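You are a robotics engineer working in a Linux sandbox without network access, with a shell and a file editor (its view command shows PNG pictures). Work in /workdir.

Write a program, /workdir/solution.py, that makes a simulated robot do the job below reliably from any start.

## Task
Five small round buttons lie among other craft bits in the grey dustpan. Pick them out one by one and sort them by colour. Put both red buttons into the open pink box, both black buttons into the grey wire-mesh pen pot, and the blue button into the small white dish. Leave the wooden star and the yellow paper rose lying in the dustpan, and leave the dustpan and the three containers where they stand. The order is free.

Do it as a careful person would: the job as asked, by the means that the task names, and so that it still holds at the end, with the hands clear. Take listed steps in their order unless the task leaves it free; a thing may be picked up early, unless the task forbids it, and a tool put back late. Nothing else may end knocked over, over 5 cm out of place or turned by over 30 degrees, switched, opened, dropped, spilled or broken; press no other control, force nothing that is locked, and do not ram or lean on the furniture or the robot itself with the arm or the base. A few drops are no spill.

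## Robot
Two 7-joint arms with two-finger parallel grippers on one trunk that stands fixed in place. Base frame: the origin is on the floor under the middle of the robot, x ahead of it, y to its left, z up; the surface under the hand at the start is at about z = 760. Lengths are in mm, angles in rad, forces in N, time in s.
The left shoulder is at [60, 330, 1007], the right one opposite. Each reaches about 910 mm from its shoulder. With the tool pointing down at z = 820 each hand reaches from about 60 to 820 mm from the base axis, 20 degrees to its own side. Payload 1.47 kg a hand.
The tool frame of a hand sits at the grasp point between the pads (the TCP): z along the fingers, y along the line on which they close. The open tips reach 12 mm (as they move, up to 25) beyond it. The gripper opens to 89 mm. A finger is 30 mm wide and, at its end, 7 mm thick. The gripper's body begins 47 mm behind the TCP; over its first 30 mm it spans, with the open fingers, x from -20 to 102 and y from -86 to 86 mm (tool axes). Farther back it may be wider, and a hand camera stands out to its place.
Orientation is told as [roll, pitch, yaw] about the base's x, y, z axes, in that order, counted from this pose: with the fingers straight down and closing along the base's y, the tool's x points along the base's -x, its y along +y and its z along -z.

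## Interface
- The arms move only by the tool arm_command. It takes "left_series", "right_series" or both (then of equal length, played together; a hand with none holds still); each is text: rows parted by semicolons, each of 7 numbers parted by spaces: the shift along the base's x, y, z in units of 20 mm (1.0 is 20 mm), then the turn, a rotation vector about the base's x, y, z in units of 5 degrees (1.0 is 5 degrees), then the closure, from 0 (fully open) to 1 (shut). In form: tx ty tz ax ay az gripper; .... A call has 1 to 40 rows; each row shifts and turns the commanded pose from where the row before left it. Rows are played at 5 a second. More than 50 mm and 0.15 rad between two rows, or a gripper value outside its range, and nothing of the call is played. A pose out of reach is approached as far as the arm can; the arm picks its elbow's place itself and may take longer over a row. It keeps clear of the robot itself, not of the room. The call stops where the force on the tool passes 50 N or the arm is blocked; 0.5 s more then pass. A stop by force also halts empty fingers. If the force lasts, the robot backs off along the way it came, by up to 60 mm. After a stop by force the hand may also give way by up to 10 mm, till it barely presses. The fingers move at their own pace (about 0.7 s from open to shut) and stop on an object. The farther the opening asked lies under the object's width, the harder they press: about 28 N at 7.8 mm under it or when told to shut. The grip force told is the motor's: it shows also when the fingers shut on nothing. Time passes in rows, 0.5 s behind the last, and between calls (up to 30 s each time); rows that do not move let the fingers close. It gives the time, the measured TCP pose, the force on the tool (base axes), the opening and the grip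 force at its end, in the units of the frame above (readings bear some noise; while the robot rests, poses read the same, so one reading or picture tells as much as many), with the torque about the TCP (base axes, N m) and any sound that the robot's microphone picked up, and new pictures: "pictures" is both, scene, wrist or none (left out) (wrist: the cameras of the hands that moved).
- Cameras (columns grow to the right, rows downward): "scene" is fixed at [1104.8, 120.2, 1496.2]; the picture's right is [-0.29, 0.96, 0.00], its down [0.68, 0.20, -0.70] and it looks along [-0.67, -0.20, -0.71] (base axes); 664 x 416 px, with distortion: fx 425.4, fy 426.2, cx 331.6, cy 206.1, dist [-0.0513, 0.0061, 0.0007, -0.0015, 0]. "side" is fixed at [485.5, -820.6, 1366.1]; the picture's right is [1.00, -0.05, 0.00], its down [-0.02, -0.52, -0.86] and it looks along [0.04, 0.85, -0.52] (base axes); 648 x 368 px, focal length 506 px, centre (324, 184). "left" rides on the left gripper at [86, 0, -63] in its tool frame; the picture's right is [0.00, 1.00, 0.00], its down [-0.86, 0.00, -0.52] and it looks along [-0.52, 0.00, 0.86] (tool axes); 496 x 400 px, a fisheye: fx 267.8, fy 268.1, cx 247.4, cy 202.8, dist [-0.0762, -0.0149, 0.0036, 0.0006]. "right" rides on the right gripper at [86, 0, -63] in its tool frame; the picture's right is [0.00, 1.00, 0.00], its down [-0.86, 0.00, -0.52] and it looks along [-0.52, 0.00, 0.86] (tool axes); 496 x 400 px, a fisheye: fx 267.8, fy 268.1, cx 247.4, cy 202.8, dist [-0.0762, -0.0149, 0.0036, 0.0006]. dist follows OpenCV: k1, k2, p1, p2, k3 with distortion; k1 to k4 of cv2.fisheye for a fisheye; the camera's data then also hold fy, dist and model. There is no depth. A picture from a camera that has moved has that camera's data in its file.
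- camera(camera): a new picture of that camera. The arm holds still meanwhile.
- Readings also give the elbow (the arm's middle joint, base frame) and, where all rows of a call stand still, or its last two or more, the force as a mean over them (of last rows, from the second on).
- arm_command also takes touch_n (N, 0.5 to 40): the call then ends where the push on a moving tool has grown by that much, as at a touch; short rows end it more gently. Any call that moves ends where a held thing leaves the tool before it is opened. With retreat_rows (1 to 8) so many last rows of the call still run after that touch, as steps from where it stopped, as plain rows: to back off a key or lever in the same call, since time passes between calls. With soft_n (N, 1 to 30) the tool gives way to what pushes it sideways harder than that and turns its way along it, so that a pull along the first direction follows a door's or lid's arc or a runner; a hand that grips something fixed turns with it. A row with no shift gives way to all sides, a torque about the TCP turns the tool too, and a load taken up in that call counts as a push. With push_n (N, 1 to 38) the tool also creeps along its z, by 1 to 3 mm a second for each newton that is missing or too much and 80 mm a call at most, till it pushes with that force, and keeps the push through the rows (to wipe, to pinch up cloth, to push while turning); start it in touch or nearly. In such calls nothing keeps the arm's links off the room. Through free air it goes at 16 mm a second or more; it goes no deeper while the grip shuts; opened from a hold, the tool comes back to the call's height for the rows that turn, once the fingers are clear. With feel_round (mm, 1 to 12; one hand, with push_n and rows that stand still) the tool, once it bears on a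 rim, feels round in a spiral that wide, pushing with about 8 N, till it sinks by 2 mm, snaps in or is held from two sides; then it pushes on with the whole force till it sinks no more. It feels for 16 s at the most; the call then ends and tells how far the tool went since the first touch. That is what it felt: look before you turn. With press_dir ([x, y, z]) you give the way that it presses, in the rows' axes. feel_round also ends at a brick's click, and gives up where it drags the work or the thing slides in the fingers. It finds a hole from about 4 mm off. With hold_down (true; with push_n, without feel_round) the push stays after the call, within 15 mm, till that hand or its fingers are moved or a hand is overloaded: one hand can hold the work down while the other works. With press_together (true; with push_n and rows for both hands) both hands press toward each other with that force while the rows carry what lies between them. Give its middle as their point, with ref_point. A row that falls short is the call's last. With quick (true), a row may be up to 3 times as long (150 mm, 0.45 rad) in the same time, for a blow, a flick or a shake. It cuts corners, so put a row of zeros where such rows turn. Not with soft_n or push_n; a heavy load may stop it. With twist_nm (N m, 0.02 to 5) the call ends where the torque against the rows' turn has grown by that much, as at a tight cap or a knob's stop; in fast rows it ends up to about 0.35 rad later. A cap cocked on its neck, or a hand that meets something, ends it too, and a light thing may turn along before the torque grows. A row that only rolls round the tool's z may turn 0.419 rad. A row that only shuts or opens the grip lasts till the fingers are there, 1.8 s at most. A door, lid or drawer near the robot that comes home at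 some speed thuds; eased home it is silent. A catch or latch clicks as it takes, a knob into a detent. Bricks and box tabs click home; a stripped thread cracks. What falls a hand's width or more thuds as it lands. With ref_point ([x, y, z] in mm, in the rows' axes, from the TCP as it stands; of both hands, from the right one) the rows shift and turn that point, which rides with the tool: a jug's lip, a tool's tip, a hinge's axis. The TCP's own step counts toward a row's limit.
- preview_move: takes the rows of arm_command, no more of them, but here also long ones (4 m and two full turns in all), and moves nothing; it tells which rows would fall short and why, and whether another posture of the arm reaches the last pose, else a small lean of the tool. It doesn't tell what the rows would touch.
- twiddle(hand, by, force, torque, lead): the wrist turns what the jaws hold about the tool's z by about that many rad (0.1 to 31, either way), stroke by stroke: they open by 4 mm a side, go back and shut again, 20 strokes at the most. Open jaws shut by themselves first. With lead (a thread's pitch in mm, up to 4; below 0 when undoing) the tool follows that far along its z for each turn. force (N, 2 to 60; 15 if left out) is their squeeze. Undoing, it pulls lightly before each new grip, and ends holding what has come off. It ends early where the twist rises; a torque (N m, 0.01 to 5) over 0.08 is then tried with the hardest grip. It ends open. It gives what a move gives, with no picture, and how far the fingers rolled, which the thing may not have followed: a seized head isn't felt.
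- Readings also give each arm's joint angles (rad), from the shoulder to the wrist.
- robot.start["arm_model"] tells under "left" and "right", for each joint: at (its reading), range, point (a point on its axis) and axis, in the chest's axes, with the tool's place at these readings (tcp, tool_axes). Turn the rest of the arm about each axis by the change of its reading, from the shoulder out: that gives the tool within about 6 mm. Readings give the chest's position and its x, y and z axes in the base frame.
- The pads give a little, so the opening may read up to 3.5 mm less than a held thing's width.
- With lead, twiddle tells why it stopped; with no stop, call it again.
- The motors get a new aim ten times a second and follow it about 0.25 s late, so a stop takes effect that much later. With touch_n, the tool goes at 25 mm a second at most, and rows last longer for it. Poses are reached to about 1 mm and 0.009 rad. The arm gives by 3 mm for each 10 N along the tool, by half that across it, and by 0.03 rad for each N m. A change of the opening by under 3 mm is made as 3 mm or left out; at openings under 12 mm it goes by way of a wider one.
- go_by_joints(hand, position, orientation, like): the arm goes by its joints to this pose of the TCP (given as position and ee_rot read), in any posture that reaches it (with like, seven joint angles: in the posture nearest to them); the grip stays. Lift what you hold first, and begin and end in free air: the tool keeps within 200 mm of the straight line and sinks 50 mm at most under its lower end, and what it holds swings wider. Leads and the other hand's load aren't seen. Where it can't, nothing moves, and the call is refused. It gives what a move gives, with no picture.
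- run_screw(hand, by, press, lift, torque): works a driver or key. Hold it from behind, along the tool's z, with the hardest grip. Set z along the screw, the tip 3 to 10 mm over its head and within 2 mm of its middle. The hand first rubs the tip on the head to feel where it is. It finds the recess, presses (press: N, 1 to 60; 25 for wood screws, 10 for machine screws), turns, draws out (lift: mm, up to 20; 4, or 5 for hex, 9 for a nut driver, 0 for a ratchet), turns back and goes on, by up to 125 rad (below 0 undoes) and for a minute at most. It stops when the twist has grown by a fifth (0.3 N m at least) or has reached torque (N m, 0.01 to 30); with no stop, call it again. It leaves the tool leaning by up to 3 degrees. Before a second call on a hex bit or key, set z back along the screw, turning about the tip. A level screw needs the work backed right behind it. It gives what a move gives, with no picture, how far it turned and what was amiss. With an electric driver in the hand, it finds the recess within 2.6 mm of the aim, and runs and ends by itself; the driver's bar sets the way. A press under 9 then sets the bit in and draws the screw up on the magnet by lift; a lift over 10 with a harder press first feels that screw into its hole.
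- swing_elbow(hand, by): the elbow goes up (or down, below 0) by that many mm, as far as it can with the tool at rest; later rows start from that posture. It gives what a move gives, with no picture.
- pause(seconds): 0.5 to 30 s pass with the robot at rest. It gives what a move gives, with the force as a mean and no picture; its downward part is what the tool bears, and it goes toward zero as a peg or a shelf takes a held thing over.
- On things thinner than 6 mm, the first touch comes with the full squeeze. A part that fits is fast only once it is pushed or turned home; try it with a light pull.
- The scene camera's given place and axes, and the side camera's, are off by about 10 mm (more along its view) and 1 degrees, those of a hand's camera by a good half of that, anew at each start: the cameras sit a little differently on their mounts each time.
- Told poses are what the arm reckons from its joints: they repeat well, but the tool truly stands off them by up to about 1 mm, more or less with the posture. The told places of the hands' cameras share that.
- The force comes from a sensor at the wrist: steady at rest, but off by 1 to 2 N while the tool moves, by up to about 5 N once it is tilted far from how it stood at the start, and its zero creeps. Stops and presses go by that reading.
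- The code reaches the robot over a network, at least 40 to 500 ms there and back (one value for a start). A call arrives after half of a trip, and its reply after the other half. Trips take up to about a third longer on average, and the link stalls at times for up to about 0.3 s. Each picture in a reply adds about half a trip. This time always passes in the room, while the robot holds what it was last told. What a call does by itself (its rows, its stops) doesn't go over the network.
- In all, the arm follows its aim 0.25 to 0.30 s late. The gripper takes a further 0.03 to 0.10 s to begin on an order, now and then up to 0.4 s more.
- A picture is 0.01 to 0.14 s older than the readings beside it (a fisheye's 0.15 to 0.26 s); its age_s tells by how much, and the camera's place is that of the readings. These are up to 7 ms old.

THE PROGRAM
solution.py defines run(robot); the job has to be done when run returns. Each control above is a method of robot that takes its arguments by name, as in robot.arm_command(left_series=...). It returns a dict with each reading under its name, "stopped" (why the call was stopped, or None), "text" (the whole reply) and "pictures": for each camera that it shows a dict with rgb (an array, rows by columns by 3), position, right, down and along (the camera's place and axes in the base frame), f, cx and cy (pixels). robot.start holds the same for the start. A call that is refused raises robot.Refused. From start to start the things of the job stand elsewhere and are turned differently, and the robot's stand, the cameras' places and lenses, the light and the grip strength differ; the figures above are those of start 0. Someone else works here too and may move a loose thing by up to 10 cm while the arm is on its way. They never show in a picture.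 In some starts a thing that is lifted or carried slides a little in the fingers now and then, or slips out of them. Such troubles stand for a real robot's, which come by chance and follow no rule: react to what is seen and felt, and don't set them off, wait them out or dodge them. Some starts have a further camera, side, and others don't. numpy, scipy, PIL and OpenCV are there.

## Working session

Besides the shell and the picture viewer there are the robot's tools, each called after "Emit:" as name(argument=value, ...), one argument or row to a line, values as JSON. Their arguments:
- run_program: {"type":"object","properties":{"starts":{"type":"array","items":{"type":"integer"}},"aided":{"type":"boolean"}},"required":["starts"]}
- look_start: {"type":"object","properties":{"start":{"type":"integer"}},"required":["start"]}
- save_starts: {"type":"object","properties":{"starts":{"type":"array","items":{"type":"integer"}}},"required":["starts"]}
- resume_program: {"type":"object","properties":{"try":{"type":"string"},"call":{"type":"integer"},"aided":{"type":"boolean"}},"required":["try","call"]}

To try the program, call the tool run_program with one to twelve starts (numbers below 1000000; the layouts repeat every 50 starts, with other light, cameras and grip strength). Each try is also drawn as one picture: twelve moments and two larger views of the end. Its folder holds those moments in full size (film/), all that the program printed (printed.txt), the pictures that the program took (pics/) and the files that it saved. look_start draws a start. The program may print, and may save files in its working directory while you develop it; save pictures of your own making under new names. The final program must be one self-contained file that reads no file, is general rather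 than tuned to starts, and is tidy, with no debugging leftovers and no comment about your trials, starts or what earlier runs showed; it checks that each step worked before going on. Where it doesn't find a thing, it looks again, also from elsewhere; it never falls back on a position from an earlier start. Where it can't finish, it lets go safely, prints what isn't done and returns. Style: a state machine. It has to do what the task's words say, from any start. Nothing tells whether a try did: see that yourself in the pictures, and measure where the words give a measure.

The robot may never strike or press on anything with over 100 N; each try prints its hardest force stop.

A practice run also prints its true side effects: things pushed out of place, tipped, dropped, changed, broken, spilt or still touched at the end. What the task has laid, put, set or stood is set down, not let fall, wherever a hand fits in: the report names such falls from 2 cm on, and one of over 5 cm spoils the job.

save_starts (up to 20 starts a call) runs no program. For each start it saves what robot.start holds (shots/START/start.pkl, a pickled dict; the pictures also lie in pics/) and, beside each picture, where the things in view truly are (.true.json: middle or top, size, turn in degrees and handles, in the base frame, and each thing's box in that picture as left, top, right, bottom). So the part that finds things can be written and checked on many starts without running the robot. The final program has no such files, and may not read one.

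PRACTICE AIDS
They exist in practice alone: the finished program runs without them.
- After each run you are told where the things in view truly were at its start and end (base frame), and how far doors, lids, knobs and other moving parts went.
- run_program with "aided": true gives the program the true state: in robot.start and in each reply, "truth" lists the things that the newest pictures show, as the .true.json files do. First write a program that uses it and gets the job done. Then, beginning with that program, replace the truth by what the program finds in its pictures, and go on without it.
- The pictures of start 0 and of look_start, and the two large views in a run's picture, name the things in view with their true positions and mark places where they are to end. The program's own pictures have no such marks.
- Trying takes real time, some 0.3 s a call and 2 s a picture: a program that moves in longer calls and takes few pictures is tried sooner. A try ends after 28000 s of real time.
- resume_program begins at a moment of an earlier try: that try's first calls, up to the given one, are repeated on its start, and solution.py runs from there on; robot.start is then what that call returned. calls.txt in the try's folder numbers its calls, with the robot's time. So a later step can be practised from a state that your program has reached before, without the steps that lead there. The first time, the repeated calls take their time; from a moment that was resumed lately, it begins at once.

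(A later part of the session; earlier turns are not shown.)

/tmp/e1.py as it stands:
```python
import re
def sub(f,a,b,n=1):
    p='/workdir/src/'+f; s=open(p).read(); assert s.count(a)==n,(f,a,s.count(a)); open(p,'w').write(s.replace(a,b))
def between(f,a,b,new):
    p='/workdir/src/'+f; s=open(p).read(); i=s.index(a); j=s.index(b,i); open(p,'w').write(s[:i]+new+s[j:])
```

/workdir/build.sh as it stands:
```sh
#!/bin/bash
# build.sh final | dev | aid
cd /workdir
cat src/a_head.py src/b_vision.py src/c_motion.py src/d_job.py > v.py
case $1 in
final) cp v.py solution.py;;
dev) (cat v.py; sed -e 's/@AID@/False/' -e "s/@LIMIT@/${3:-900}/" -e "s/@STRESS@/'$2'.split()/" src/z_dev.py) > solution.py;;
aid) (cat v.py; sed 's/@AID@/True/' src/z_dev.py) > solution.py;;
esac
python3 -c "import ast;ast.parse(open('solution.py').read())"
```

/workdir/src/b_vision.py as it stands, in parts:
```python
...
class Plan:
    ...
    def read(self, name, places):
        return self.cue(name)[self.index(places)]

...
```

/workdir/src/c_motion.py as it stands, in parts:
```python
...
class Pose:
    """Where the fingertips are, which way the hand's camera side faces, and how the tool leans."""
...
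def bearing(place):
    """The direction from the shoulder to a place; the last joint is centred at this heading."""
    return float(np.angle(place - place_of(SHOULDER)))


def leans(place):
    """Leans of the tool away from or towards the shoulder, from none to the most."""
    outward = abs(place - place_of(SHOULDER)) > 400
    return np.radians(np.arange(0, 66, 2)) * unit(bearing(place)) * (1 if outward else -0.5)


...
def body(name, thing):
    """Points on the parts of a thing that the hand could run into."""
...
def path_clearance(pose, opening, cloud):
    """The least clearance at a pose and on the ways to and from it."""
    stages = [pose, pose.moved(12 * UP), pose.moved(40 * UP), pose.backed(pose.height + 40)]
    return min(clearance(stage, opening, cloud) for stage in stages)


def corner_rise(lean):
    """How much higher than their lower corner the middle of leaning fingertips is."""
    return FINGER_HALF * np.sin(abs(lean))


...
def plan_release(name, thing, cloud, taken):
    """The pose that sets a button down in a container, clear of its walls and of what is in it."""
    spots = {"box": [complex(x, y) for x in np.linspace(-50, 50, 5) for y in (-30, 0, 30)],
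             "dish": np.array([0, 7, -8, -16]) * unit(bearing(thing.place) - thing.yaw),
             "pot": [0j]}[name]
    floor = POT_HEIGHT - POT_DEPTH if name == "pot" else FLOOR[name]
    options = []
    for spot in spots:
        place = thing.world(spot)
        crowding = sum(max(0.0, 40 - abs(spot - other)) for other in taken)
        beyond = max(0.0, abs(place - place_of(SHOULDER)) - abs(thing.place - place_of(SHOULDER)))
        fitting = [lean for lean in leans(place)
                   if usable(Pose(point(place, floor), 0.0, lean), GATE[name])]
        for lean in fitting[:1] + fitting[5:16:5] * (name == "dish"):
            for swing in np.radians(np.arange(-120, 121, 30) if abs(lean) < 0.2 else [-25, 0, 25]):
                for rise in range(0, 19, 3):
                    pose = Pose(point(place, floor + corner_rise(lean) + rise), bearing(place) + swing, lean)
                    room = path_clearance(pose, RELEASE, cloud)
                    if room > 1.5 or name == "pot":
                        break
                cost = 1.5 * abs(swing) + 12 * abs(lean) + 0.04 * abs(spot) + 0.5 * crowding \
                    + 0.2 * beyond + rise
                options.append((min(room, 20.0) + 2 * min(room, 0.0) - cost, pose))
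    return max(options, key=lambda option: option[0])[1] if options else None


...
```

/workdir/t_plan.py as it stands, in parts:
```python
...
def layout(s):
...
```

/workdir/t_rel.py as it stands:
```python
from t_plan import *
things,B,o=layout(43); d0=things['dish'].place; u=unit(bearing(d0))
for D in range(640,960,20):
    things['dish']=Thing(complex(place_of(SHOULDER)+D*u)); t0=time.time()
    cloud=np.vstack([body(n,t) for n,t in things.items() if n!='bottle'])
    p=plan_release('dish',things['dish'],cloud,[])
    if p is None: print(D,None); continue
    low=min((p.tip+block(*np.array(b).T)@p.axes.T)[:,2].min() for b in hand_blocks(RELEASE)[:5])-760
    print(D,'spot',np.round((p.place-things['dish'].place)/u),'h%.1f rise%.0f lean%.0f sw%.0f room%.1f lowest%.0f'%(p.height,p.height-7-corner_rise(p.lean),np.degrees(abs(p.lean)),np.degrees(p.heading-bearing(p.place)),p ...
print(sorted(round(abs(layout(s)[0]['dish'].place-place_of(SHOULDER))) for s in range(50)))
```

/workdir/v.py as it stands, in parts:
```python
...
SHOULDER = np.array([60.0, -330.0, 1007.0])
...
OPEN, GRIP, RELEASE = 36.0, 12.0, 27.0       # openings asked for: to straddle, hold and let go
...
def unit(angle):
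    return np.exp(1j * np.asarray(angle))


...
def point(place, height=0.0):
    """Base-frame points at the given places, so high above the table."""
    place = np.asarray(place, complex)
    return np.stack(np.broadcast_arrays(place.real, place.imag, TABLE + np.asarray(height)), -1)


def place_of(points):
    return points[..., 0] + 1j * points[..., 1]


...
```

```bash
cd /workdir; cat > /tmp/e5.py <<'E'
exec(open('/tmp/e1.py').read())
between('c_motion.py','''        for lean in fitting[:1]''','''    return max(options, key=lambda option: option[0])[1] if options else None


# ---------''','''        for lean in fitting[:1] + fitting[5:16:5] * (name == "dish"):
            for swing in np.radians(np.arange(-120, 121, 30) if abs(lean) < 0.2 else [-25, 0, 25]):
                cost = 1.5 * abs(swing) + 12 * abs(lean) + 0.04 * abs(spot) + 0.5 * crowding \\
                    + 0.2 * beyond
                for rise in range(0, 19 if name == "dish" else 1, 3):
                    pose = Pose(point(place, floor + corner_rise(lean) + rise),
                                bearing(place) + swing, lean)
                    room = path_clearance(pose, RELEASE, cloud)
                    options.append((min(room, 20.0) + 3 * min(room, 0.0) - cost - rise, pose))
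                    if room > 1.5:
                        break
''')
E
python3 /tmp/e5.py; ./build.sh dev ""; sed -i "s/if n!='bottle'/if n=='dish'/; s/range(640,960,20)/list(range(640,880,30))+list(range(880,930,8))/" t_rel.py; python3 t_rel.py; cat > t_rel2.py <<'E'
from t_plan import *
for s in range(50):
    things,B,o=layout(s); cloud=np.vstack([body(n,t) for n,t in things.items()]); u=unit(bearing(things['dish'].place))
    p=plan_release('dish',things['dish'],cloud,[])
    print('%d:d%.0f s%.0f r%.0f l%.0f w%.0f room%.1f'%(s,abs(things['dish'].place-place_of(SHOULDER)),((p.place-things['dish'].place)/u).real,p.height-7-corner_rise(p.lean),np.degrees(abs(p.lean)),np.degrees(p.heading-bearing(p.place)),path_clearance(p,RELEASE,cloud)),end=' | ')
E
python3 t_rel2.py
```

```text
640 spot 0j h7.0 rise0 lean0 sw0 room2.8 lowest79 0.2s
670 spot 0j h7.0 rise0 lean0 sw0 room2.8 lowest79 0.2s
700 spot 0j h7.0 rise0 lean0 sw0 room2.8 lowest79 0.2s
730 spot 0j h8.0 rise-0 lean4 sw0 room2.5 lowest78 0.1s
760 spot 0j h10.1 rise-0 lean12 sw0 room2.0 lowest76 0.1s
790 spot 0j h11.6 rise-0 lean18 sw0 room1.8 lowest74 0.1s
820 spot (7+0j) h14.0 rise0 lean28 sw0 room4.7 lowest68 0.1s
850 spot (7+0j) h15.8 rise0 lean36 sw0 room4.5 lowest62 0.1s
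880 spot (7+0j) h18.8 rise-0 lean52 sw0 room1.2 lowest33 0.1s
888 spot 0j h25.1 rise6 lean54 sw0 room1.0 lowest35 0.1s
896 spot (-8-0j) h31.1 rise12 lean54 sw0 room1.0 lowest41 0.0s
904 spot (-16-0j) h37.1 rise18 lean54 sw0 room1.1 lowest47 0.0s
912 None
920 None
928 None
[471, 491, 498, 505, 533, 539, 542, 555, 577, 583, 591, 600, 603, 608, 619, 620, 626, 634, 637, 654, 659, 704, 714, 714, 718, 722, 722, 727, 731, 747, 749, 755, 755, 758, 759, 769, 769, 773, 781, 784, 791, 795, 796, 805, 815, 841, 844, 854, 868, 883]
0:d784 s0 r0 l16 w0 room2.0 | 1:d704 s0 r0 l0 w0 room2.6 | 2:d637 s0 r0 l0 w0 room2.6 | 3:d659 s0 r0 l0 w0 room2.7 | 4:d542 s0 r0 l0 w0 room2.6 | 5:d844 s7 r-0 l34 w0 room4.7 | 6:d749 s0 r-0 l8 w0 room2.3 | 7:d841 s7 r-0 l34 w0 room4.5 | 8:d795 s0 r-0 l18 w0 room1.8 | 9:d727 s0 r-0 l4 w0 room2.4 | 10:d755 s0 r-0 l10 w0 room2.1 | 11:d603 s0 r0 l0 w0 room2.8 | 12:d539 s0 r0 l0 w0 room2.7 | 13:d555 s0 r0 l0 w0 room2.6 | 14:d591 s0 r0 l0 w0 room3.1 | 15:d722 s0 r0 l2 w0 room2.8 | 16:d471 s0 r0 l0 w0 room2.8 | 17:d759 s0 r-0 l10 w0 room2.1 | 18:d769 s0 r-0 l12 w0 room2.0 | 19:d773 s0 r0 l14 w0 room1.9 | 20:d769 s0 r-0 l12 w0 room2.0 | 21:d619 s0 r0 l0 w0 room2.6 | 22:d600 s0 r0 l0 w0 room3.0 | 23:d747 s0 r-0 l8 w0 room2.2 | 24:d626 s0 r0 l0 w0 room2.7 | 25:d755 s0 r-0 l10 w0 room2.1 | 26:d731 s0 r-0 l4 w0 room2.4 | 27:d854 s7 r0 l38 w0 room4.4 | 28:d883 s0 r3 l50 w0 room0.9 | 29:d714 s0 r0 l2 w0 room2.6 | 30:d714 s0 r0 l2 w0 room2.7 | 31:d533 s0 r0 l0 w0 room2.6 | 32:d608 s0 r0 l0 w0 room2.7 | 33:d815 s0 r-0 l24 w0 room1.7 | 34:d722 s0 r-0 l4 w0 room2.5 | 35:d781 s0 r0 l16 w0 room1.8 | 36:d796 s0 r-0 l20 w0 room1.7 | 37:d620 s0 r0 l0 w0 room2.8 | 38:d634 s0 r0 l0 w0 room2.7 | 39:d791 s0 r-0 l18 w0 room1.9 | 40:d758 s0 r-0 l10 w0 room2.1 | 41:d654 s0 r0 l0 w0 room2.6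 | 42:d718 s0 r0 l2 w0 room2.6 | 43:d868 s7 r0 l44 w0 room4.2 | 44:d583 s0 r0 l0 w0 room2.6 | 45:d498 s0 r0 l0 w0 room2.6 | 46:d491 s0 r0 l0 w0 room2.8 | 47:d505 s0 r0 l0 w0 room2.8 | 48:d805 s7 r-0 l24 w0 room4.9 | 49:d577 s0 r0 l0 w0 room2.6 | 
```

```bash
cd /workdir; cat > /tmp/e6.py <<'E'
exec(open('/tmp/e1.py').read())
sub('c_motion.py','np.array([0, 7, -8, -16])','np.array([0, 7, -8, -16, -25])')
sub('c_motion.py','range(0, 19 if name','range(0, 25 if name')
sub('c_motion.py','np.arange(0, 66, 2)','np.arange(0, 60, 2)')
E
python3 /tmp/e6.py; ./build.sh dev "lip lip lip out out bit back corner far side" 650; python3 t_rel.py | tail -7 | head -6
```

```text
888 spot 0j h25.1 rise6 lean54 sw0 room1.0 lowest35 0.1s
896 spot (-8-0j) h31.1 rise12 lean54 sw0 room1.0 lowest41 0.1s
904 spot (-25+0j) h17.8 rise0 lean46 sw25 room-3.4 lowest38 0.0s
912 spot (-25+0j) h18.8 rise-0 lean52 sw-25 room-3.3 lowest30 0.0s
920 None
928 None
```

Emit:
run_program(
  starts=[31,35,50,55,77,78,93,24],
  aided=true,
)

```text
start 31: the program ran to its end; ended at 430 s after 156 calls; force stops 0; side effects: none; picture: runs/015_start31/film.png
truly, at the start (base frame, mm): button middle [434.0, 70.0, 765.0], turned -90.0 degrees; gift box middle [594.0, 20.0, 780.0], turned -90.0 degrees; button middle [314.0, 70.0, 765.0], turned -90.0 degrees; button middle [314.0, 0.0, 766.0], turned -90.0 degrees; pen pot middle [417.0, -261.0, 809.0], turned 120.0 degrees; button middle [374.0, 10.0, 766.0], turned -90.0 degrees; button middle [434.0, 0.0, 766.0], turned -90.0 degrees; bead dish middle [565.0, -159.0, 775.0], turned -86.0 degrees; rolled paper rose middle [374.0, 85.0, 769.0], turned -90.0 degrees; dustpan middle [374.0, 78.0, 792.0], turned -90.0 degrees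; wooden star middle [474.0, 38.0, 766.0], turned -90.0 degrees; masking tape roll middle [470.0, -400.0, 769.0], turned -90.0 degrees
truly, at the end (base frame, mm): button middle [594.0, 18.0, 764.0], turned 22.0 degrees; gift box middle [594.0, 20.0, 780.0], turned -90.0 degrees; button middle [557.0, 44.0, 764.0], turned 161.0 degrees; button middle [412.0, -258.0, 766.0], turned -142.0 degrees; pen pot middle [417.0, -260.0, 809.0], turned 119.0 degrees; button middle [431.0, -265.0, 768.0], turned -34.0 degrees; button middle [567.0, -158.0, 770.0], turned -111.0 degrees; bead dish middle [565.0, -159.0, 775.0], turned -86.0 degrees; masking tape roll middle [470.0, -400.0, 769.0], turned -90.0 degrees; wooden star middle [478.0, 40.0, 766.0], turned -91.0 degrees; dustpan middle [377.0, 82.0, 792.0], turned -91.0 degrees; cardboard base middle [399.0, 578.0, 765.0], turned 0.0 degrees; rolled paper rose middle [379.0, 89.0, 769.0], turned -91.0 degrees
truly, parts that move: printer print key slides from 0 (shut) to 2 (open) mm: -0 at the start, -0 to -0 on the way, -0 at the end; printer power key slides from 0 (shut) to 2 (open) mm: -0 at the start, -0 to -0 on the way, -0 at the end
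a black button slipped out of the fingers
a red button slipped out of the fingers
all buttons sorted
cpu 23 misses 1

start 35: the program ran to its end; ended at 474 s after 182 calls; force stops 0; side effects: button was let fall 3 cm into its place; picture: runs/015_start35/film.png
truly, at the start (base frame, mm): button middle [480.0, 32.0, 765.0], turned -90.0 degrees; gift box middle [640.0, -18.0, 780.0], turned -90.0 degrees; button middle [360.0, 32.0, 765.0], turned -90.0 degrees; button middle [360.0, -38.0, 766.0], turned -90.0 degrees; pen pot middle [468.0, -273.0, 809.0], turned 135.0 degrees; button middle [420.0, -28.0, 766.0], turned -90.0 degrees; button middle [480.0, -38.0, 766.0], turned -90.0 degrees; bead dish middle [833.0, -221.0, 775.0], turned -54.0 degrees; masking tape roll middle [470.0, -400.0, 769.0], turned -90.0 degrees; dustpan middle [420.0, 40.0, 792.0], turned -90.0 degrees; wooden star middle [520.0, 0.0, 766.0], turned -90.0 degrees; rolled paper rose middle [420.0, 47.0, 769.0], turned -90.0 degrees
truly, at the end (base frame, mm): button middle [649.0, -14.0, 764.0], turned 171.0 degrees; gift box middle [640.0, -18.0, 780.0], turned -90.0 degrees; button middle [554.0, -102.0, 766.0], turned -50.0 degrees; button middle [468.0, -273.0, 766.0], turned -131.0 degrees; pen pot middle [468.0, -273.0, 809.0], turned 135.0 degrees; button middle [459.0, -275.0, 769.0], turned -109.0 degrees; button middle [841.0, -221.0, 770.0], turned -95.0 degrees; bead dish middle [833.0, -221.0, 775.0], turned -54.0 degrees; masking tape roll middle [470.0, -400.0, 769.0], turned -90.0 degrees; dustpan middle [424.0, 45.0, 792.0], turned -90.0 degrees; wooden star middle [524.0, 8.0, 766.0], turned -88.0 degrees; rolled paper rose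 middle [424.0, 52.0, 769.0], turned -90.0 degrees; cardboard base middle [399.0, 578.0, 765.0], turned 0.0 degrees
truly, parts that move: printer print key slides from 0 (shut) to 2 (open) mm: -0 at the start, -0 to -0 on the way, -0 at the end; glue gun stand turns from 0 (shut) to 95 (open) degrees: 0.2 at the start, 0.2 to 0.2 on the way, 0.2 at the end; printer power key slides from 0 (shut) to 2 (open) mm: -0 at the start, -0 to -0 on the way, -0 at the end; glue gun trigger slides from 0 (shut) to 11 (open) mm: -0 at the start, -0 to -0 on the way, -0 at the end
not done: only 1 of 2 red seen in the box
cpu 23 misses 8

start 50: the program ran to its end; ended at 504 s after 180 calls; force stops 0; side effects: none; picture: runs/015_start50/film.png
truly, at the start (base frame, mm): button middle [530.0, 113.0, 765.0], turned -90.0 degrees; gift box middle [690.0, 63.0, 780.0], turned -90.0 degrees; button middle [410.0, 113.0, 765.0], turned -90.0 degrees; button middle [410.0, 43.0, 766.0], turned -90.0 degrees; pen pot middle [375.0, -298.0, 809.0], turned -136.0 degrees; button middle [470.0, 53.0, 766.0], turned -90.0 degrees; button middle [530.0, 43.0, 766.0], turned -90.0 degrees; bead dish middle [819.0, -134.0, 775.0], turned -79.0 degrees; rolled paper rose middle [470.0, 128.0, 769.0], turned -90.0 degrees; dustpan middle [470.0, 121.0, 792.0], turned -90.0 degrees; wooden star middle [570.0, 81.0, 766.0], turned -90.0 degrees
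truly, at the end (base frame, mm): button middle [690.0, 13.0, 764.0], turned -10.0 degrees; gift box middle [690.0, 63.0, 780.0], turned -90.0 degrees; button middle [685.0, 63.0, 764.0], turned -123.0 degrees; button middle [362.0, -303.0, 769.0], turned 133.0 degrees; pen pot middle [374.0, -297.0, 809.0], turned -134.0 degrees; button middle [366.0, -302.0, 766.0], turned -78.0 degrees; button middle [817.0, -135.0, 770.0], turned -114.0 degrees; bead dish middle [819.0, -134.0, 775.0], turned -79.0 degrees; masking tape roll middle [520.0, -300.0, 769.0], turned -90.0 degrees; dustpan middle [473.0, 125.0, 792.0], turned -91.0 degrees; gift box lid middle [440.0, -500.0, 768.0], turned -90.0 degrees; wooden star middle [573.0, 84.0, 766.0], turned -91.0 degrees; rolled paper rose middle [471.0, 131.0, 769.0], turned -91.0 degrees; cardboard base middle [449.0, 678.0, 765.0], turned 0.0 degrees
truly, parts that move: glue gun stand turns from 0 (shut) to 95 (open) degrees: 0.2 at the start, 0.2 to 0.2 on the way, 0.2 at the end
all buttons sorted
cpu 24 misses 6

start 55: the program ran to its end; ended at 631 s after 231 calls; force stops 0; side effects: none; picture: runs/015_start55/film.png
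truly, at the start (base frame, mm): button middle [529.0, 120.0, 765.0], turned -90.0 degrees; gift box middle [689.0, 70.0, 780.0], turned -90.0 degrees; button middle [409.0, 120.0, 765.0], turned -90.0 degrees; button middle [409.0, 50.0, 766.0], turned -90.0 degrees; pen pot middle [344.0, -202.0, 809.0], turned -64.0 degrees; button middle [469.0, 60.0, 766.0], turned -90.0 degrees; button middle [529.0, 50.0, 766.0], turned -90.0 degrees; bead dish middle [871.0, -96.0, 775.0], turned 117.0 degrees; rolled paper rose middle [469.0, 135.0, 769.0], turned -90.0 degrees; dustpan middle [469.0, 128.0, 792.0], turned -90.0 degrees; masking tape roll middle [470.0, -350.0, 769.0], turned -90.0 degrees
truly, at the end (base frame, mm): button middle [688.0, 66.0, 764.0], turned 159.0 degrees; gift box middle [690.0, 70.0, 780.0], turned -90.0 degrees; button middle [660.0, 92.0, 764.0], turned 169.0 degrees; button middle [340.0, -204.0, 766.0], turned -64.0 degrees; pen pot middle [342.0, -201.0, 809.0], turned -63.0 degrees; button middle [332.0, -220.0, 768.0], turned -80.0 degrees; button middle [603.0, 15.0, 771.0], turned -90.0 degrees; bead dish middle [871.0, -96.0, 775.0], turned 117.0 degrees; masking tape roll middle [470.0, -350.0, 769.0], turned -90.0 degrees; cardboard base middle [399.0, 628.0, 765.0], turned 0.0 degrees; dustpan middle [467.0, 128.0, 792.0], turned -91.0 degrees; wooden star middle [566.0, 87.0, 766.0], turned -91.0 degrees; rolled paper rose middle [467.0, 135.0, 769.0], turned -91.0 degrees
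truly, parts that move: printer print key slides from 0 (shut) to 2 (open) mm: -0 at the start, -0 to -0 on the way, -0 at the end; printer power key slides from 0 (shut) to 2 (open) mm: -0 at the start, -0 to -0 on the way, -0 at the end; glue gun stand turns from 0 (shut) to 95 (open) degrees: 0.2 at the start, 0.2 to 0.2 on the way, 0.2 at the end; glue gun trigger slides from 0 (shut) to 11 (open) mm: -0 at the start, -0 to -0 on the way, -0 at the end
not done: only 0 of 1 blue seen in the dish
cpu 38 misses 7

start 77: the program ran to its end; ended at 388 s after 148 calls; force stops 0; side effects: none; picture: runs/015_start77/film.png
truly, at the start (base frame, mm): button middle [495.0, 170.0, 765.0], turned -90.0 degrees; gift box middle [654.0, 150.0, 780.0], turned -91.0 degrees; button middle [375.0, 170.0, 765.0], turned -90.0 degrees; button middle [375.0, 100.0, 766.0], turned -90.0 degrees; pen pot middle [395.0, -133.0, 809.0], turned -37.0 degrees; button middle [435.0, 110.0, 766.0], turned -90.0 degrees; button middle [495.0, 100.0, 766.0], turned -90.0 degrees; bead dish middle [851.0, -9.0, 775.0], turned -99.0 degrees; rolled paper rose middle [435.0, 185.0, 769.0], turned -90.0 degrees; dustpan middle [435.0, 178.0, 792.0], turned -90.0 degrees; masking tape roll middle [420.0, -300.0, 769.0], turned -90.0 degrees; wooden star middle [535.0, 138.0, 766.0], turned -90.0 degrees
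truly, at the end (base frame, mm): button middle [653.0, 152.0, 764.0], turned -130.0 degrees; gift box middle [654.0, 150.0, 780.0], turned -91.0 degrees; button middle [648.0, 89.0, 764.0], turned -139.0 degrees; button middle [419.0, -137.0, 766.0], turned -23.0 degrees; pen pot middle [395.0, -133.0, 809.0], turned -39.0 degrees; button middle [396.0, -134.0, 766.0], turned -139.0 degrees; button middle [858.0, -5.0, 770.0], turned -106.0 degrees; bead dish middle [851.0, -9.0, 775.0], turned -99.0 degrees; masking tape roll middle [420.0, -300.0, 769.0], turned -90.0 degrees; green paper sheet middle [650.0, -368.0, 762.0], its own corners [[541.0, -223.0, 761.0], [549.0, -518.0, 770.0], [759.0, -511.0, 774.0], [751.0, -217.0, 761.0]], 100% lying open; glue bottle cap middle [825.0, -225.0, 880.0], turned -105.0 degrees; cardboard base middle [349.0, 678.0, 765.0], turned 0.0 degrees; gift box lid middle [340.0, -500.0, 768.0], turned -90.0 degrees
truly, parts that move: printer print key slides from 0 (shut) to 2 (open) mm: -0 at the start, -0 to -0 on the way, -0 at the end; printer power key slides from 0 (shut) to 2 (open) mm: -0 at the start, -0 to -0 on the way, -0 at the end
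all buttons sorted
cpu 17 misses 3

start 78: the program ran to its end; ended at 433 s after 143 calls; force stops 0; side effects: button was let fall 4 cm into its place; picture: runs/015_start78/film.png
truly, at the start (base frame, mm): button middle [608.0, 120.0, 765.0], turned -90.0 degrees; gift box middle [768.0, 70.0, 780.0], turned -90.0 degrees; button middle [488.0, 120.0, 765.0], turned -90.0 degrees; button middle [488.0, 50.0, 766.0], turned -90.0 degrees; pen pot middle [589.0, -226.0, 809.0], turned 87.0 degrees; button middle [548.0, 60.0, 766.0], turned -90.0 degrees; button middle [608.0, 50.0, 766.0], turned -90.0 degrees; bead dish middle [915.0, -108.0, 775.0], turned 162.0 degrees; masking tape roll middle [520.0, -350.0, 769.0], turned -90.0 degrees; rolled paper rose middle [548.0, 135.0, 769.0], turned -90.0 degrees; dustpan middle [548.0, 128.0, 792.0], turned -90.0 degrees
truly, at the end (base frame, mm): button middle [746.0, -12.0, 764.0], turned -67.0 degrees; gift box middle [768.0, 68.0, 780.0], turned -90.0 degrees; button middle [771.0, 71.0, 764.0], turned -177.0 degrees; button middle [568.0, -239.0, 766.0], turned -146.0 degrees; pen pot middle [589.0, -226.0, 809.0], turned 87.0 degrees; button middle [590.0, -227.0, 766.0], turned 143.0 degrees; button middle [915.0, -106.0, 770.0], turned -111.0 degrees; bead dish middle [912.0, -109.0, 775.0], turned 163.0 degrees; masking tape roll middle [520.0, -350.0, 769.0], turned -90.0 degrees; cardboard base middle [449.0, 628.0, 765.0], turned 0.0 degrees; dustpan middle [549.0, 132.0, 792.0], turned -91.0 degrees
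truly, parts that move: printer print key slides from 0 (shut) to 2 (open) mm: -0 at the start, -0 to -0 on the way, -0 at the end; printer power key slides from 0 (shut) to 2 (open) mm: -0 at the start, -0 to -0 on the way, -0 at the end
a black button slipped out of the fingers
a red button slipped out of the fingers
all buttons sorted
cpu 20 misses 3

start 93: the program ran to its end; ended at 453 s after 161 calls; force stops 0; side effects: none; picture: runs/015_start93/film.png
truly, at the start (base frame, mm): button middle [542.0, 120.0, 765.0], turned -90.0 degrees; gift box middle [702.0, 70.0, 780.0], turned -90.0 degrees; button middle [422.0, 120.0, 765.0], turned -90.0 degrees; button middle [422.0, 50.0, 766.0], turned -90.0 degrees; pen pot middle [680.0, -114.0, 809.0], turned 25.0 degrees; button middle [482.0, 60.0, 766.0], turned -90.0 degrees; button middle [542.0, 50.0, 766.0], turned -90.0 degrees; bead dish middle [849.0, 33.0, 775.0], turned -179.0 degrees; rolled paper rose middle [482.0, 135.0, 769.0], turned -90.0 degrees; masking tape roll middle [470.0, -350.0, 769.0], turned -90.0 degrees; dustpan middle [482.0, 128.0, 792.0], turned -90.0 degrees
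truly, at the end (base frame, mm): button middle [708.0, 75.0, 764.0], turned -71.0 degrees; gift box middle [702.0, 70.0, 780.0], turned -90.0 degrees; button middle [669.0, 69.0, 764.0], turned 141.0 degrees; button middle [690.0, -96.0, 766.0], turned -60.0 degrees; pen pot middle [679.0, -112.0, 809.0], turned 26.0 degrees; button middle [674.0, -118.0, 766.0], turned -122.0 degrees; button middle [864.0, 42.0, 770.0], turned -79.0 degrees; bead dish middle [849.0, 33.0, 775.0], turned -179.0 degrees; masking tape roll middle [470.0, -350.0, 769.0], turned -90.0 degrees; cardboard base middle [399.0, 628.0, 765.0], turned 0.0 degrees; dustpan middle [482.0, 133.0, 792.0], turned -90.0 degrees; wooden star middle [582.0, 93.0, 766.0], turned -90.0 degrees; green paper sheet middle [700.0, -418.0, 762.0], its own corners [[591.0, -273.0, 761.0], [599.0, -568.0, 770.0], [809.0, -561.0, 774.0], [801.0, -267.0, 761.0]], 100% lying open
truly, parts that move: printer print key slides from 0 (shut) to 2 (open) mm: -0 at the start, -0 to -0 on the way, -0 at the end; printer power key slides from 0 (shut) to 2 (open) mm: -0 at the start, -0 to -0 on the way, -0 at the end; printer lid turns from 0 (shut) to 105 (open) degrees: -0 at the start, -0 to -0 on the way, -0 at the end
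all buttons sorted
cpu 22 misses 4

start 24: the program ran to its end; ended at 398 s after 138 calls; force stops 0; side effects: none; picture: runs/015_start24/film.png
truly, at the start (base frame, mm): button middle [508.0, 120.0, 765.0], turned -90.0 degrees; gift box middle [843.0, -2.0, 780.0], turned 165.0 degrees; button middle [388.0, 120.0, 765.0], turned -90.0 degrees; button middle [388.0, 50.0, 766.0], turned -90.0 degrees; pen pot middle [495.0, -133.0, 809.0], turned 163.0 degrees; button middle [448.0, 60.0, 766.0], turned -90.0 degrees; button middle [508.0, 50.0, 766.0], turned -90.0 degrees; bead dish middle [646.0, -111.0, 775.0], turned 75.0 degrees; rolled paper rose middle [448.0, 135.0, 769.0], turned -90.0 degrees; dustpan middle [448.0, 128.0, 792.0], turned -90.0 degrees; masking tape roll middle [470.0, -350.0, 769.0], turned -90.0 degrees; wooden star middle [548.0, 88.0, 766.0], turned -90.0 degrees
truly, at the end (base frame, mm): button middle [820.0, 0.0, 764.0], turned -170.0 degrees; gift box middle [843.0, -2.0, 780.0], turned 165.0 degrees; button middle [828.0, 35.0, 764.0], turned -154.0 degrees; button middle [504.0, -113.0, 768.0], turned -117.0 degrees; pen pot middle [495.0, -133.0, 809.0], turned 163.0 degrees; button middle [496.0, -133.0, 766.0], turned -75.0 degrees; button middle [638.0, -113.0, 770.0], turned 16.0 degrees; bead dish middle [646.0, -111.0, 775.0], turned 75.0 degrees; masking tape roll middle [470.0, -350.0, 769.0], turned -90.0 degrees; cardboard base middle [399.0, 628.0, 765.0], turned 0.0 degrees; dustpan middle [447.0, 131.0, 792.0], turned -90.0 degrees; wooden star middle [547.0, 91.0, 766.0], turned -90.0 degrees; rolled paper rose middle [447.0, 138.0, 769.0], turned -91.0 degrees; green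 paper sheet middle [700.0, -418.0, 762.0], its own corners [[591.0, -273.0, 761.0], [599.0, -568.0, 770.0], [809.0, -561.0, 774.0], [801.0, -267.0, 761.0]], 100% lying open
truly, parts that move: printer print key slides from 0 (shut) to 2 (open) mm: -0 at the start, -0 to -0 on the way, -0 at the end; printer power key slides from 0 (shut) to 2 (open) mm: -0 at the start, -0 to -0 on the way, -0 at the end; printer lid turns from 0 (shut) to 105 (open) degrees: -0 at the start, -0 to -0 on the way, -0 at the end
all buttons sorted
cpu 19 misses 1
```

```bash
cd /workdir; python3 sm.py 015; python3 dr.py 015 DRAG | cut -c1-200; echo; python3 dr.py 015 GRASP m
```

```text
== 015_start24
   @12 black pan(-15,61)  err0.2 z6 tilt0 | gc 
  FORCED bit black (438+137j) h 20 held True
   @22 black pan(-5,1)  err0.8 z6 tilt0 | OK
   @34 blue pan(-15,-60)  err0.5 z6 tilt0 | gc 
  FORCED out blue (583+20j) h 26 held True
   @44 blue pan(-45,-136)  err1.4 z2 tilt0 | OK
   @56 red pan(55,-59)  err0.8 z5 tilt0 | gc 
  FORCED far red (562-77j) h 20 held True
   @66 red pan(-142,-117)  err1.6 z2 tilt0 | OK
   @78 black pan(74,26)  err1.0 z5 tilt1 | drag
   @89 black pan(21,27)  err0.2 z6 tilt1 | gc 
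  FORCED lip black (511-28j) h 20 held True
   @100 black pan(-95,-63)  err1.9 z4 tilt10 | OK
   @113 red pan(56,60)  err1.1 z5 tilt0 | gc 
  FORCED lip red (515-10j) h 20 held True
   @123 red pan(-78,-66)  err0.7 z7 tilt10 | OK audit finish
== 015_start31
      locate dish (536.5-189.5j) 0 score 0.62 err 41.7 WRONG
   @12 black pan(-15,59)  err1.8 z6 tilt0 | gc 
  FORCED far black (542-228j) h 20 held True
   @22 black pan(-243,-169) dish28 err0.8 z2 tilt0 | OK
   @34 blue pan(-15,-61)  err1.1 z6 tilt0 | gc LEFT 
  FORCED bit blue (366+83j) h 20 held False
   @44 blue pan(-17,-60)  err1.8 z6 tilt0 | OK
   @56 black pan(-13,54)  err2.0 z6 tilt0 | gc 
  FORCED out black (507-43j) h 44 held True
   @68 black pan(-53,-135) box15 err1.7 z2 tilt0 | drag
   @81 black pan(-132,-136) box40 dish31 err0.8 z2 tilt0 | gc LEFT dropped
   @89 black pan(-196,-109)  err0.9 z2 tilt0 | OK
   @101 red pan(55,-62)  err1.3 z5 tilt0 | gc 
  FORCED far red (460-130j) h 20 held True
   @111 red pan(-145,-93)  err1.0 z2 tilt0 | gc LEFT dropped
   @119 red pan(-95,-337) box35 err1.3 z2 tilt0 | OK
   @131 red pan(57,55)  err1.3 z5 tilt0 | gc 
  FORCED lip red (346-76j) h 20 held True
   @141 red pan(-94,26)  err1.2 z4 tilt10 | OK audit finish
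== 015_start35
   @12 blue pan(-15,-59)  err1.7 z6 tilt0 | grasp missed
   @19 blue pan(-50,-3)  err1.7 z6 tilt0 | gc 
  FORCED bit blue (534+2j) h 35 held True
   @29 blue pan(11,-87)  err2.2 z6 tilt0 | OK
   @41 black pan(-15,60)  err1.3 z6 tilt0 | gc 
  FORCED far black (737-235j) h 20 held True
   @51 black pan(-219,-316)  err2.4 z2 tilt0 | OK
   @63 black pan(-6,1)  err1.6 z6 tilt0 | gc 
  FORCED far black (760-200j) h 20 held True
   @73 black pan(-201,-344) dish27 err2.8 z2 tilt0 | OK
   @85 red pan(54,-61)  err2.1 z5 tilt0 | gc 
  FORCED back red (450+57j) h 50 held True
   @95 red pan(75,-30)  err1.1 z5 tilt1 | drag
   @102 red pan(64,-50)  err2.3 z5 tilt0 | OK
   @114 red pan(56,60)  err0.7 z5 tilt0 | gc 
  FORCED out red (559-96j) h 44 held True audit search
   @135 red pan(-85,-126) box14 err5.0 z6 tilt26 | topple S search
   @151 red pan(-86,-126) box14 err4.5 z6 tilt26 | topple search
   @153 red pan(-80,-130) box11 err7.1 z6 tilt26 | topple S finish
== 015_start50
   @12 black pan(-16,60)  err1.6 z6 tilt0 | gc 
  FORCED back black (484+135j) h 53 held True
   @22 black pan(-5,-2)  err2.2 z6 tilt0 | OK
   @34 blue pan(-15,-61)  err1.6 z6 tilt0 | gc 
  FORCED far blue (760-205j) h 20 held True
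   @44 blue pan(-265,-293)  err0.7 z2 tilt0 | OK
   @56 red pan(55,-59)  err1.7 z5 tilt0 | gc 
  FORCED corner red (575+137j) h 53 held True
   @68 red pan(54,59)  err0.7 z5 tilt0 | OK
   @80 red pan(79,-104)  err1.3 z5 tilt0 | drag
   @87 red pan(72,-87)  err1.6 z5 tilt0 | grasp missed
   @94 red pan(69,-91)  err1.9 z5 tilt0 | grasp missed
   @101 red pan(71,-87)  err1.2 z5 tilt0 | drag
   @108 red pan(64,-70)  err1.8 z5 tilt0 | gc 
  FORCED out red (605-17j) h 44 held True
   @120 red pan(-79,-134) box11 err2.9 z2 tilt0 | drag
   @131 red pan(-133,-141)  err1.5 z2 tilt0 | OK
   @144 black pan(80,-22)  err1.3 z5 tilt0 | drag
   @152 black pan(54,-43)  err1.9 z5 tilt0 | gc 
  FORCED lip black (532-43j) h 20 held True
   @165 black pan(-103,-59)  err3.5 z3 tilt7 | OK audit finish
== 015_start55
      locate pan (448.1+86.9j) 89 score 0.69 err 30.2 WRONG
      locate pan (444.4+76.2j) 90 score 0.75 err 27.1 WRONG
      locate dish (840-136.5j) 0 score 0.66 err 51.0 WRONG
   @20 black pan(-15,59)  err1.1 z6 tilt0 | gc 
  FORCED far black (787-157j) h 20 held True
   @30 black pan(-221,-318)  err1.3 z2 tilt0 | drag
   @41 black pan(-227,-268)  err1.0 z2 tilt0 | OK
   @53 blue pan(-15,-59)  err1.2 z6 tilt0 | gc 
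  FORCED out blue (603+13j) h 44 held True
   @66 black pan(-6,1)  err1.1 z6 tilt0 | OK
   @78 red pan(55,-59)  err1.8 z5 tilt0 | gc 
  FORCED out red (603-31j) h 20 held True
   @89 red pan(-94,-139) box7 err2.0 z2 tilt0 | drag
   @100 red pan(-131,-113) box39 err1.3 z2 tilt0 | OK
   @112 red pan(54,59)  err2.1 z5 tilt0 | gc 
  FORCED lip red (531-25j) h 20 held True
   @122 red pan(-89,-69)  err0.9 z5 tilt10 | OK
   @136 blue pan(-52,-141) box8 err5.1 z11 tilt90 | drag missed
   @145 blue pan(-52,-141) box7 err7.1 z11 tilt90 | drag missed
   @154 blue pan(-51,-141) box8 err5.9 z11 tilt90 | drag missed
   @163 blue pan(-52,-142) box7 err6.9 z11 tilt90 | drag missed
   @172 blue pan(-51,-140) box8 err5.8 z11 tilt90 | drag missed audit S finish
== 015_start77
      locate dish (819-30.5j) 0 score 0.64 err 38.6 WRONG
   @12 black pan(-16,60)  err0.3 z6 tilt0 | grasp missed
   @19 black pan(-44,69)  err0.4 z6 tilt0 | gc 
  FORCED side black (330+48j) h 20 held True
   @29 black pan(-4,-0)  err1.0 z6 tilt0 | OK
   @41 blue pan(-15,-61)  err0.7 z6 tilt0 | gc 
  FORCED lip blue (476+39j) h 20 held True
   @51 blue pan(-79,-45)  err0.7 z7 tilt10 | OK
   @63 red pan(55,-60)  err1.1 z5 tilt0 | gc 
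  FORCED side red (538+50j) h 20 held True
   @73 red pan(-60,-105) box39 err1.4 z8 tilt9 | drag
   @81 red pan(-27,-85)  err0.3 z6 tilt0 | OK
   @93 red pan(56,60)  err1.2 z5 tilt0 | gc 
  FORCED lip red (408+63j) h 20 held True
   @103 red pan(-58,22)  err0.1 z8 tilt9 | OK
   @115 black pan(-101,102)  err2.2 z3 tilt8 | drag
   @123 black pan(-133,98)  err1.8 z2 tilt0 | gc 
  FORCED lip black (526+7j) h 20 held True
   @133 black pan(-114,-94)  err1.1 z2 tilt4 | OK audit finish
== 015_start78
   @12 black pan(-15,61)  err0.9 z6 tilt0 | gc 
  FORCED back black (470+139j) h 50 held True
   @22 black pan(-4,1)  err1.7 z6 tilt0 | gc LEFT dropped
   @30 black pan(-144,-9)  err0.3 z2 tilt0 | OK
   @42 blue pan(-16,-59)  err1.9 z6 tilt0 | gc 
  FORCED side blue (651+79j) h 41 held True
   @52 blue pan(8,-109) box35 err0.4 z8 tilt14 | drag
   @59 blue pan(4,-105) box38 err1.5 z8 tilt11 | drag
   @65 blue pan(5,-105) box39 err0.9 z6 tilt0 | drag
   @73 blue pan(-22,-86)  err1.2 z6 tilt0 | OK
   @85 red pan(55,-60)  err1.4 z5 tilt0 | gc 
  FORCED side red (441+78j) h 41 held True
   @95 red pan(14,109)  err2.0 z6 tilt0 | gc LEFT dropped
   @106 red pan(56,59)  err0.3 z5 tilt0 | OK
   @118 black pan(76,75)  err1.0 z5 tilt1 | gc LEFT 
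  FORCED lip black (641-7j) h 20 held False
   @128 black pan(-5,-67)  err0.9 z6 tilt0 | OK audit finish
== 015_start93
   @12 black pan(-15,61)  err0.6 z6 tilt0 | grasp missed
   @19 blue pan(-16,-60)  err1.2 z6 tilt0 | gc 
  FORCED side blue (582-14j) h 20 held True
   @29 blue pan(-81,-99)  err0.7 z7 tilt10 | gc relocate carry lower release
   @43 black pan(-5,1)  err0.6 z6 tilt0 | gc 
  FORCED lip black (428+4j) h 20 held True
   @53 black pan(-60,57)  err1.2 z8 tilt9 | OK
   @65 red pan(55,-61)  err0.7 z5 tilt0 | gc 
  FORCED side red (584+24j) h 26 held True
   @75 red pan(-44,-101)  err0.4 z6 tilt0 | OK
   @87 red pan(55,58)  err2.3 z5 tilt0 | grasp missed
   @94 red pan(54,57)  err1.7 z5 tilt0 | gc 
  FORCED lip red (532+3j) h 20 held True
   @104 red pan(-60,-51)  err0.8 z8 tilt9 | drag
   @112 red pan(-32,-64)  err1.1 z6 tilt0 | OK
   @125 black pan(49,87)  err1.4 z5 tilt0 | gc 
  FORCED corner black (585+150j) h 53 held True
   @138 black pan(86,-107) box37 err1.3 z5 tilt0 | drag
   @146 black pan(70,-77)  err0.6 z5 tilt0 | OK audit finish
24 pan(74,26 h82 l0 o0. z7.5 80:[1 0 12] 81:[0.1 0.7 -0.7]T 82:[-0 -8 -1] 83:[0 -18 -1] 84:[-0 -26 -1] 85:[-0 -37 -0] 86:[-0 -45 -0] 87:[-2 -54 -0] [ -1. -55.] CHOO
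31 pan(-53,-135)  h93 l8 o36 z7.1 70:[-1 -0 12] 71:[0.7 -0.5 -1.6]T 72:[1 -9 -2] 73:[1 -21 -2] 74:[-1 -31 -2] 75:[-1 -41 -2] 76:[-1 -50 -2] 77:[-1 -61 -2] 78:[-2 -71 -2] 79:[-1 -80 -2] [ -2. -80.] CHO
35 pan(75,-30 h90 l0 o0. z7.5 97:[-0 0 12] 98:[-0.2 -0.3 -0.8]T 99:[9 -3 -1] 100:[17 -11 -1] [ 17. -10.] CHOO
50 pan(79,-104 h12 l0 o0. z7.5 82:[0 0 11] 83:[0.6 0.5 -1.2]T 84:[-8 -2 -1] 85:[-17 -6 -1] [-19. -7.] CHOO
50 pan(71,-87 h43 l0 o0. z7.5 103:[0 -1 12] 104:[0.9 -0.3 -1.2]T 105:[-8 -3 -1] 106:[-18 -7 -1] [-18. -8.] CHOO
50 pan(-79,-134)  h60 l8 o36 z7.1 122:[0 -0 12] 123:[0.8 -0.2 -0.6]T 124:[2 -7 -1] 125:[3 -20 -1] 126:[4 -27 -1] 127:[5 -36 -1] 128:[6 -46 -1] 129:[8 -55 -1] [ 7. -55.] CHOO
50 pan(80,-22 h93 l0 o0. z7.5 146:[-1 0 12] 147:[1 0.7 -1.2]T 148:[8 -7 -1] 149:[15 -17 -1] 150:[22 -27 -1] [ 21. -28.] CHOO
55 pan(-221,-318 h13 l12 o0. z7.1 32:[-0 1 12] 33:[-0 -0.2 -1.5]T 34:[-8 -1 -2] 35:[-19 -2 -1] 36:[-28 -4 -2] 37:[-37 -5 -2] 38:[-46 -6 -1] 39:[-55 -7 -1] [-55. -7.] CHOO
55 pan(-94,-139)  h59 l0 o0. z4.0 91:[-0 -0 12] 92:[0.5 0 -1.2]T 93:[-4 -6 -1] 94:[-11 -15 -2] 95:[-16 -21 -1] 96:[-22 -29 -1] 97:[-28 -35 -1] 98:[-34 -43 -1] [-34. -43.] CHOO
55 pan(-52,-141)  h92 l8 o36 z7.1 138:[0 0 17]T [ -6. -19.] MISS
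55 pan(-52,-141)  h92 l8 o36 z7.1 147:[0 0 17]T [ -6. -19.] MISS
55 pan(-51,-141)  h92 l8 o36 z7.1 156:[-0 1 17]T [ -6. -19.] MISS
55 pan(-52,-142)  h92 l8 o36 z7.1 165:[0 1 17]T [ -6. -19.] MISS
55 pan(-51,-140)  h92 l8 o36 z7.1 174:[0 0 17]T [ -6. -19.] MISS
77 pan(-60,-105)  h39 l0 o0. z9.5 75:[-0 -0 12] 76:[-0.1 0 -0.2]T 77:[-5 9 -2] 78:[-15 19 -3] 79:[-20 29 -3] [-21. 28.] CHOO
77 pan(-101,102 h52 l0 o0. z5.5 117:[-1 0 12] 118:[1.1 0.5 0.2]T 119:[2 -11 -2] 120:[4 -23 -3] 121:[6 -34 -3] [ 5. -35.] CHOO
78 pan(8,-109) bo h169 l0 o0. z7.5 54:[0 1 12] 55:[0.6 0.5 2]T 56:[-8 -8 0] 57:[-16 -17 -3] [-25. -25.] CHOO
78 pan(4,-105) bo h169 l0 o0. z7.5 61:[0 -1 12] 62:[0.7 0.8 1.5]T 63:[-7 -9 -1] [-21. -28.] CHOO
78 pan(5,-105) bo h169 l0 o0. z7.5 67:[-0 -0 12] 68:[-0 0.4 -1.1]T 69:[-7 -8 -1] 70:[-14 -18 -1] 71:[-21 -27 -1] [-21. -28.] CHOO
93 pan(-60,-51 h36 l0 o0. z9.6 106:[-0 -0 11] 107:[0.5 0.2 0.9]T 108:[7 9 -2] 109:[15 19 -3] 110:[22 28 -3] [21. 28.] CHOO
93 pan(86,-107) b h-92 l0 o0. z7.5 140:[-0 0 12] 141:[0.7 0.6 -1.2]T 142:[-8 -5 -1] 143:[-21 -11 -1] 144:[-28 -17 -1] [-30. -18.] CHOO

35 pan(-15,-59 h35 l0 o36 z3.5 14:[-0 0 11] 15:[0.1 0.1 0.6]T 16:[0 0 1] 17:[-0 1 0]  MISS
50 pan(72,-87 h58 l0 o36 z3.5 89:[0 -0 12] 90:[0.2 -0 2]T 91:[1 0 3] 92:[0 0 2]  MISS
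50 pan(69,-91 h58 l0 o36 z3.5 96:[0 -0 12] 97:[0 -0.1 2.5]T 98:[0 0 4] 99:[-0 -0 3]  MISS
77 pan(-16,60 h54 l0 o36 z3.5 14:[-0 -0 11] 15:[0 -0.1 0.2]T 16:[0 -0 1] 17:[0 -0 0]  MISS
93 pan(-15,61 h46 l0 o36 z3.5 14:[-0 1 12] 15:[-0.2 -0.7 0.2]T 16:[0 -1 1] 17:[-0 -0 0]  MISS
93 pan(55,58 h66 l0 o36 z3.5 89:[-0 0 12] 90:[-0 0.5 3]T 91:[-0 1 4] 92:[-1 -0 3]  MISS
```

```bash
cd /workdir; ./build.sh dev "" 900
```

```text
(no output)
```

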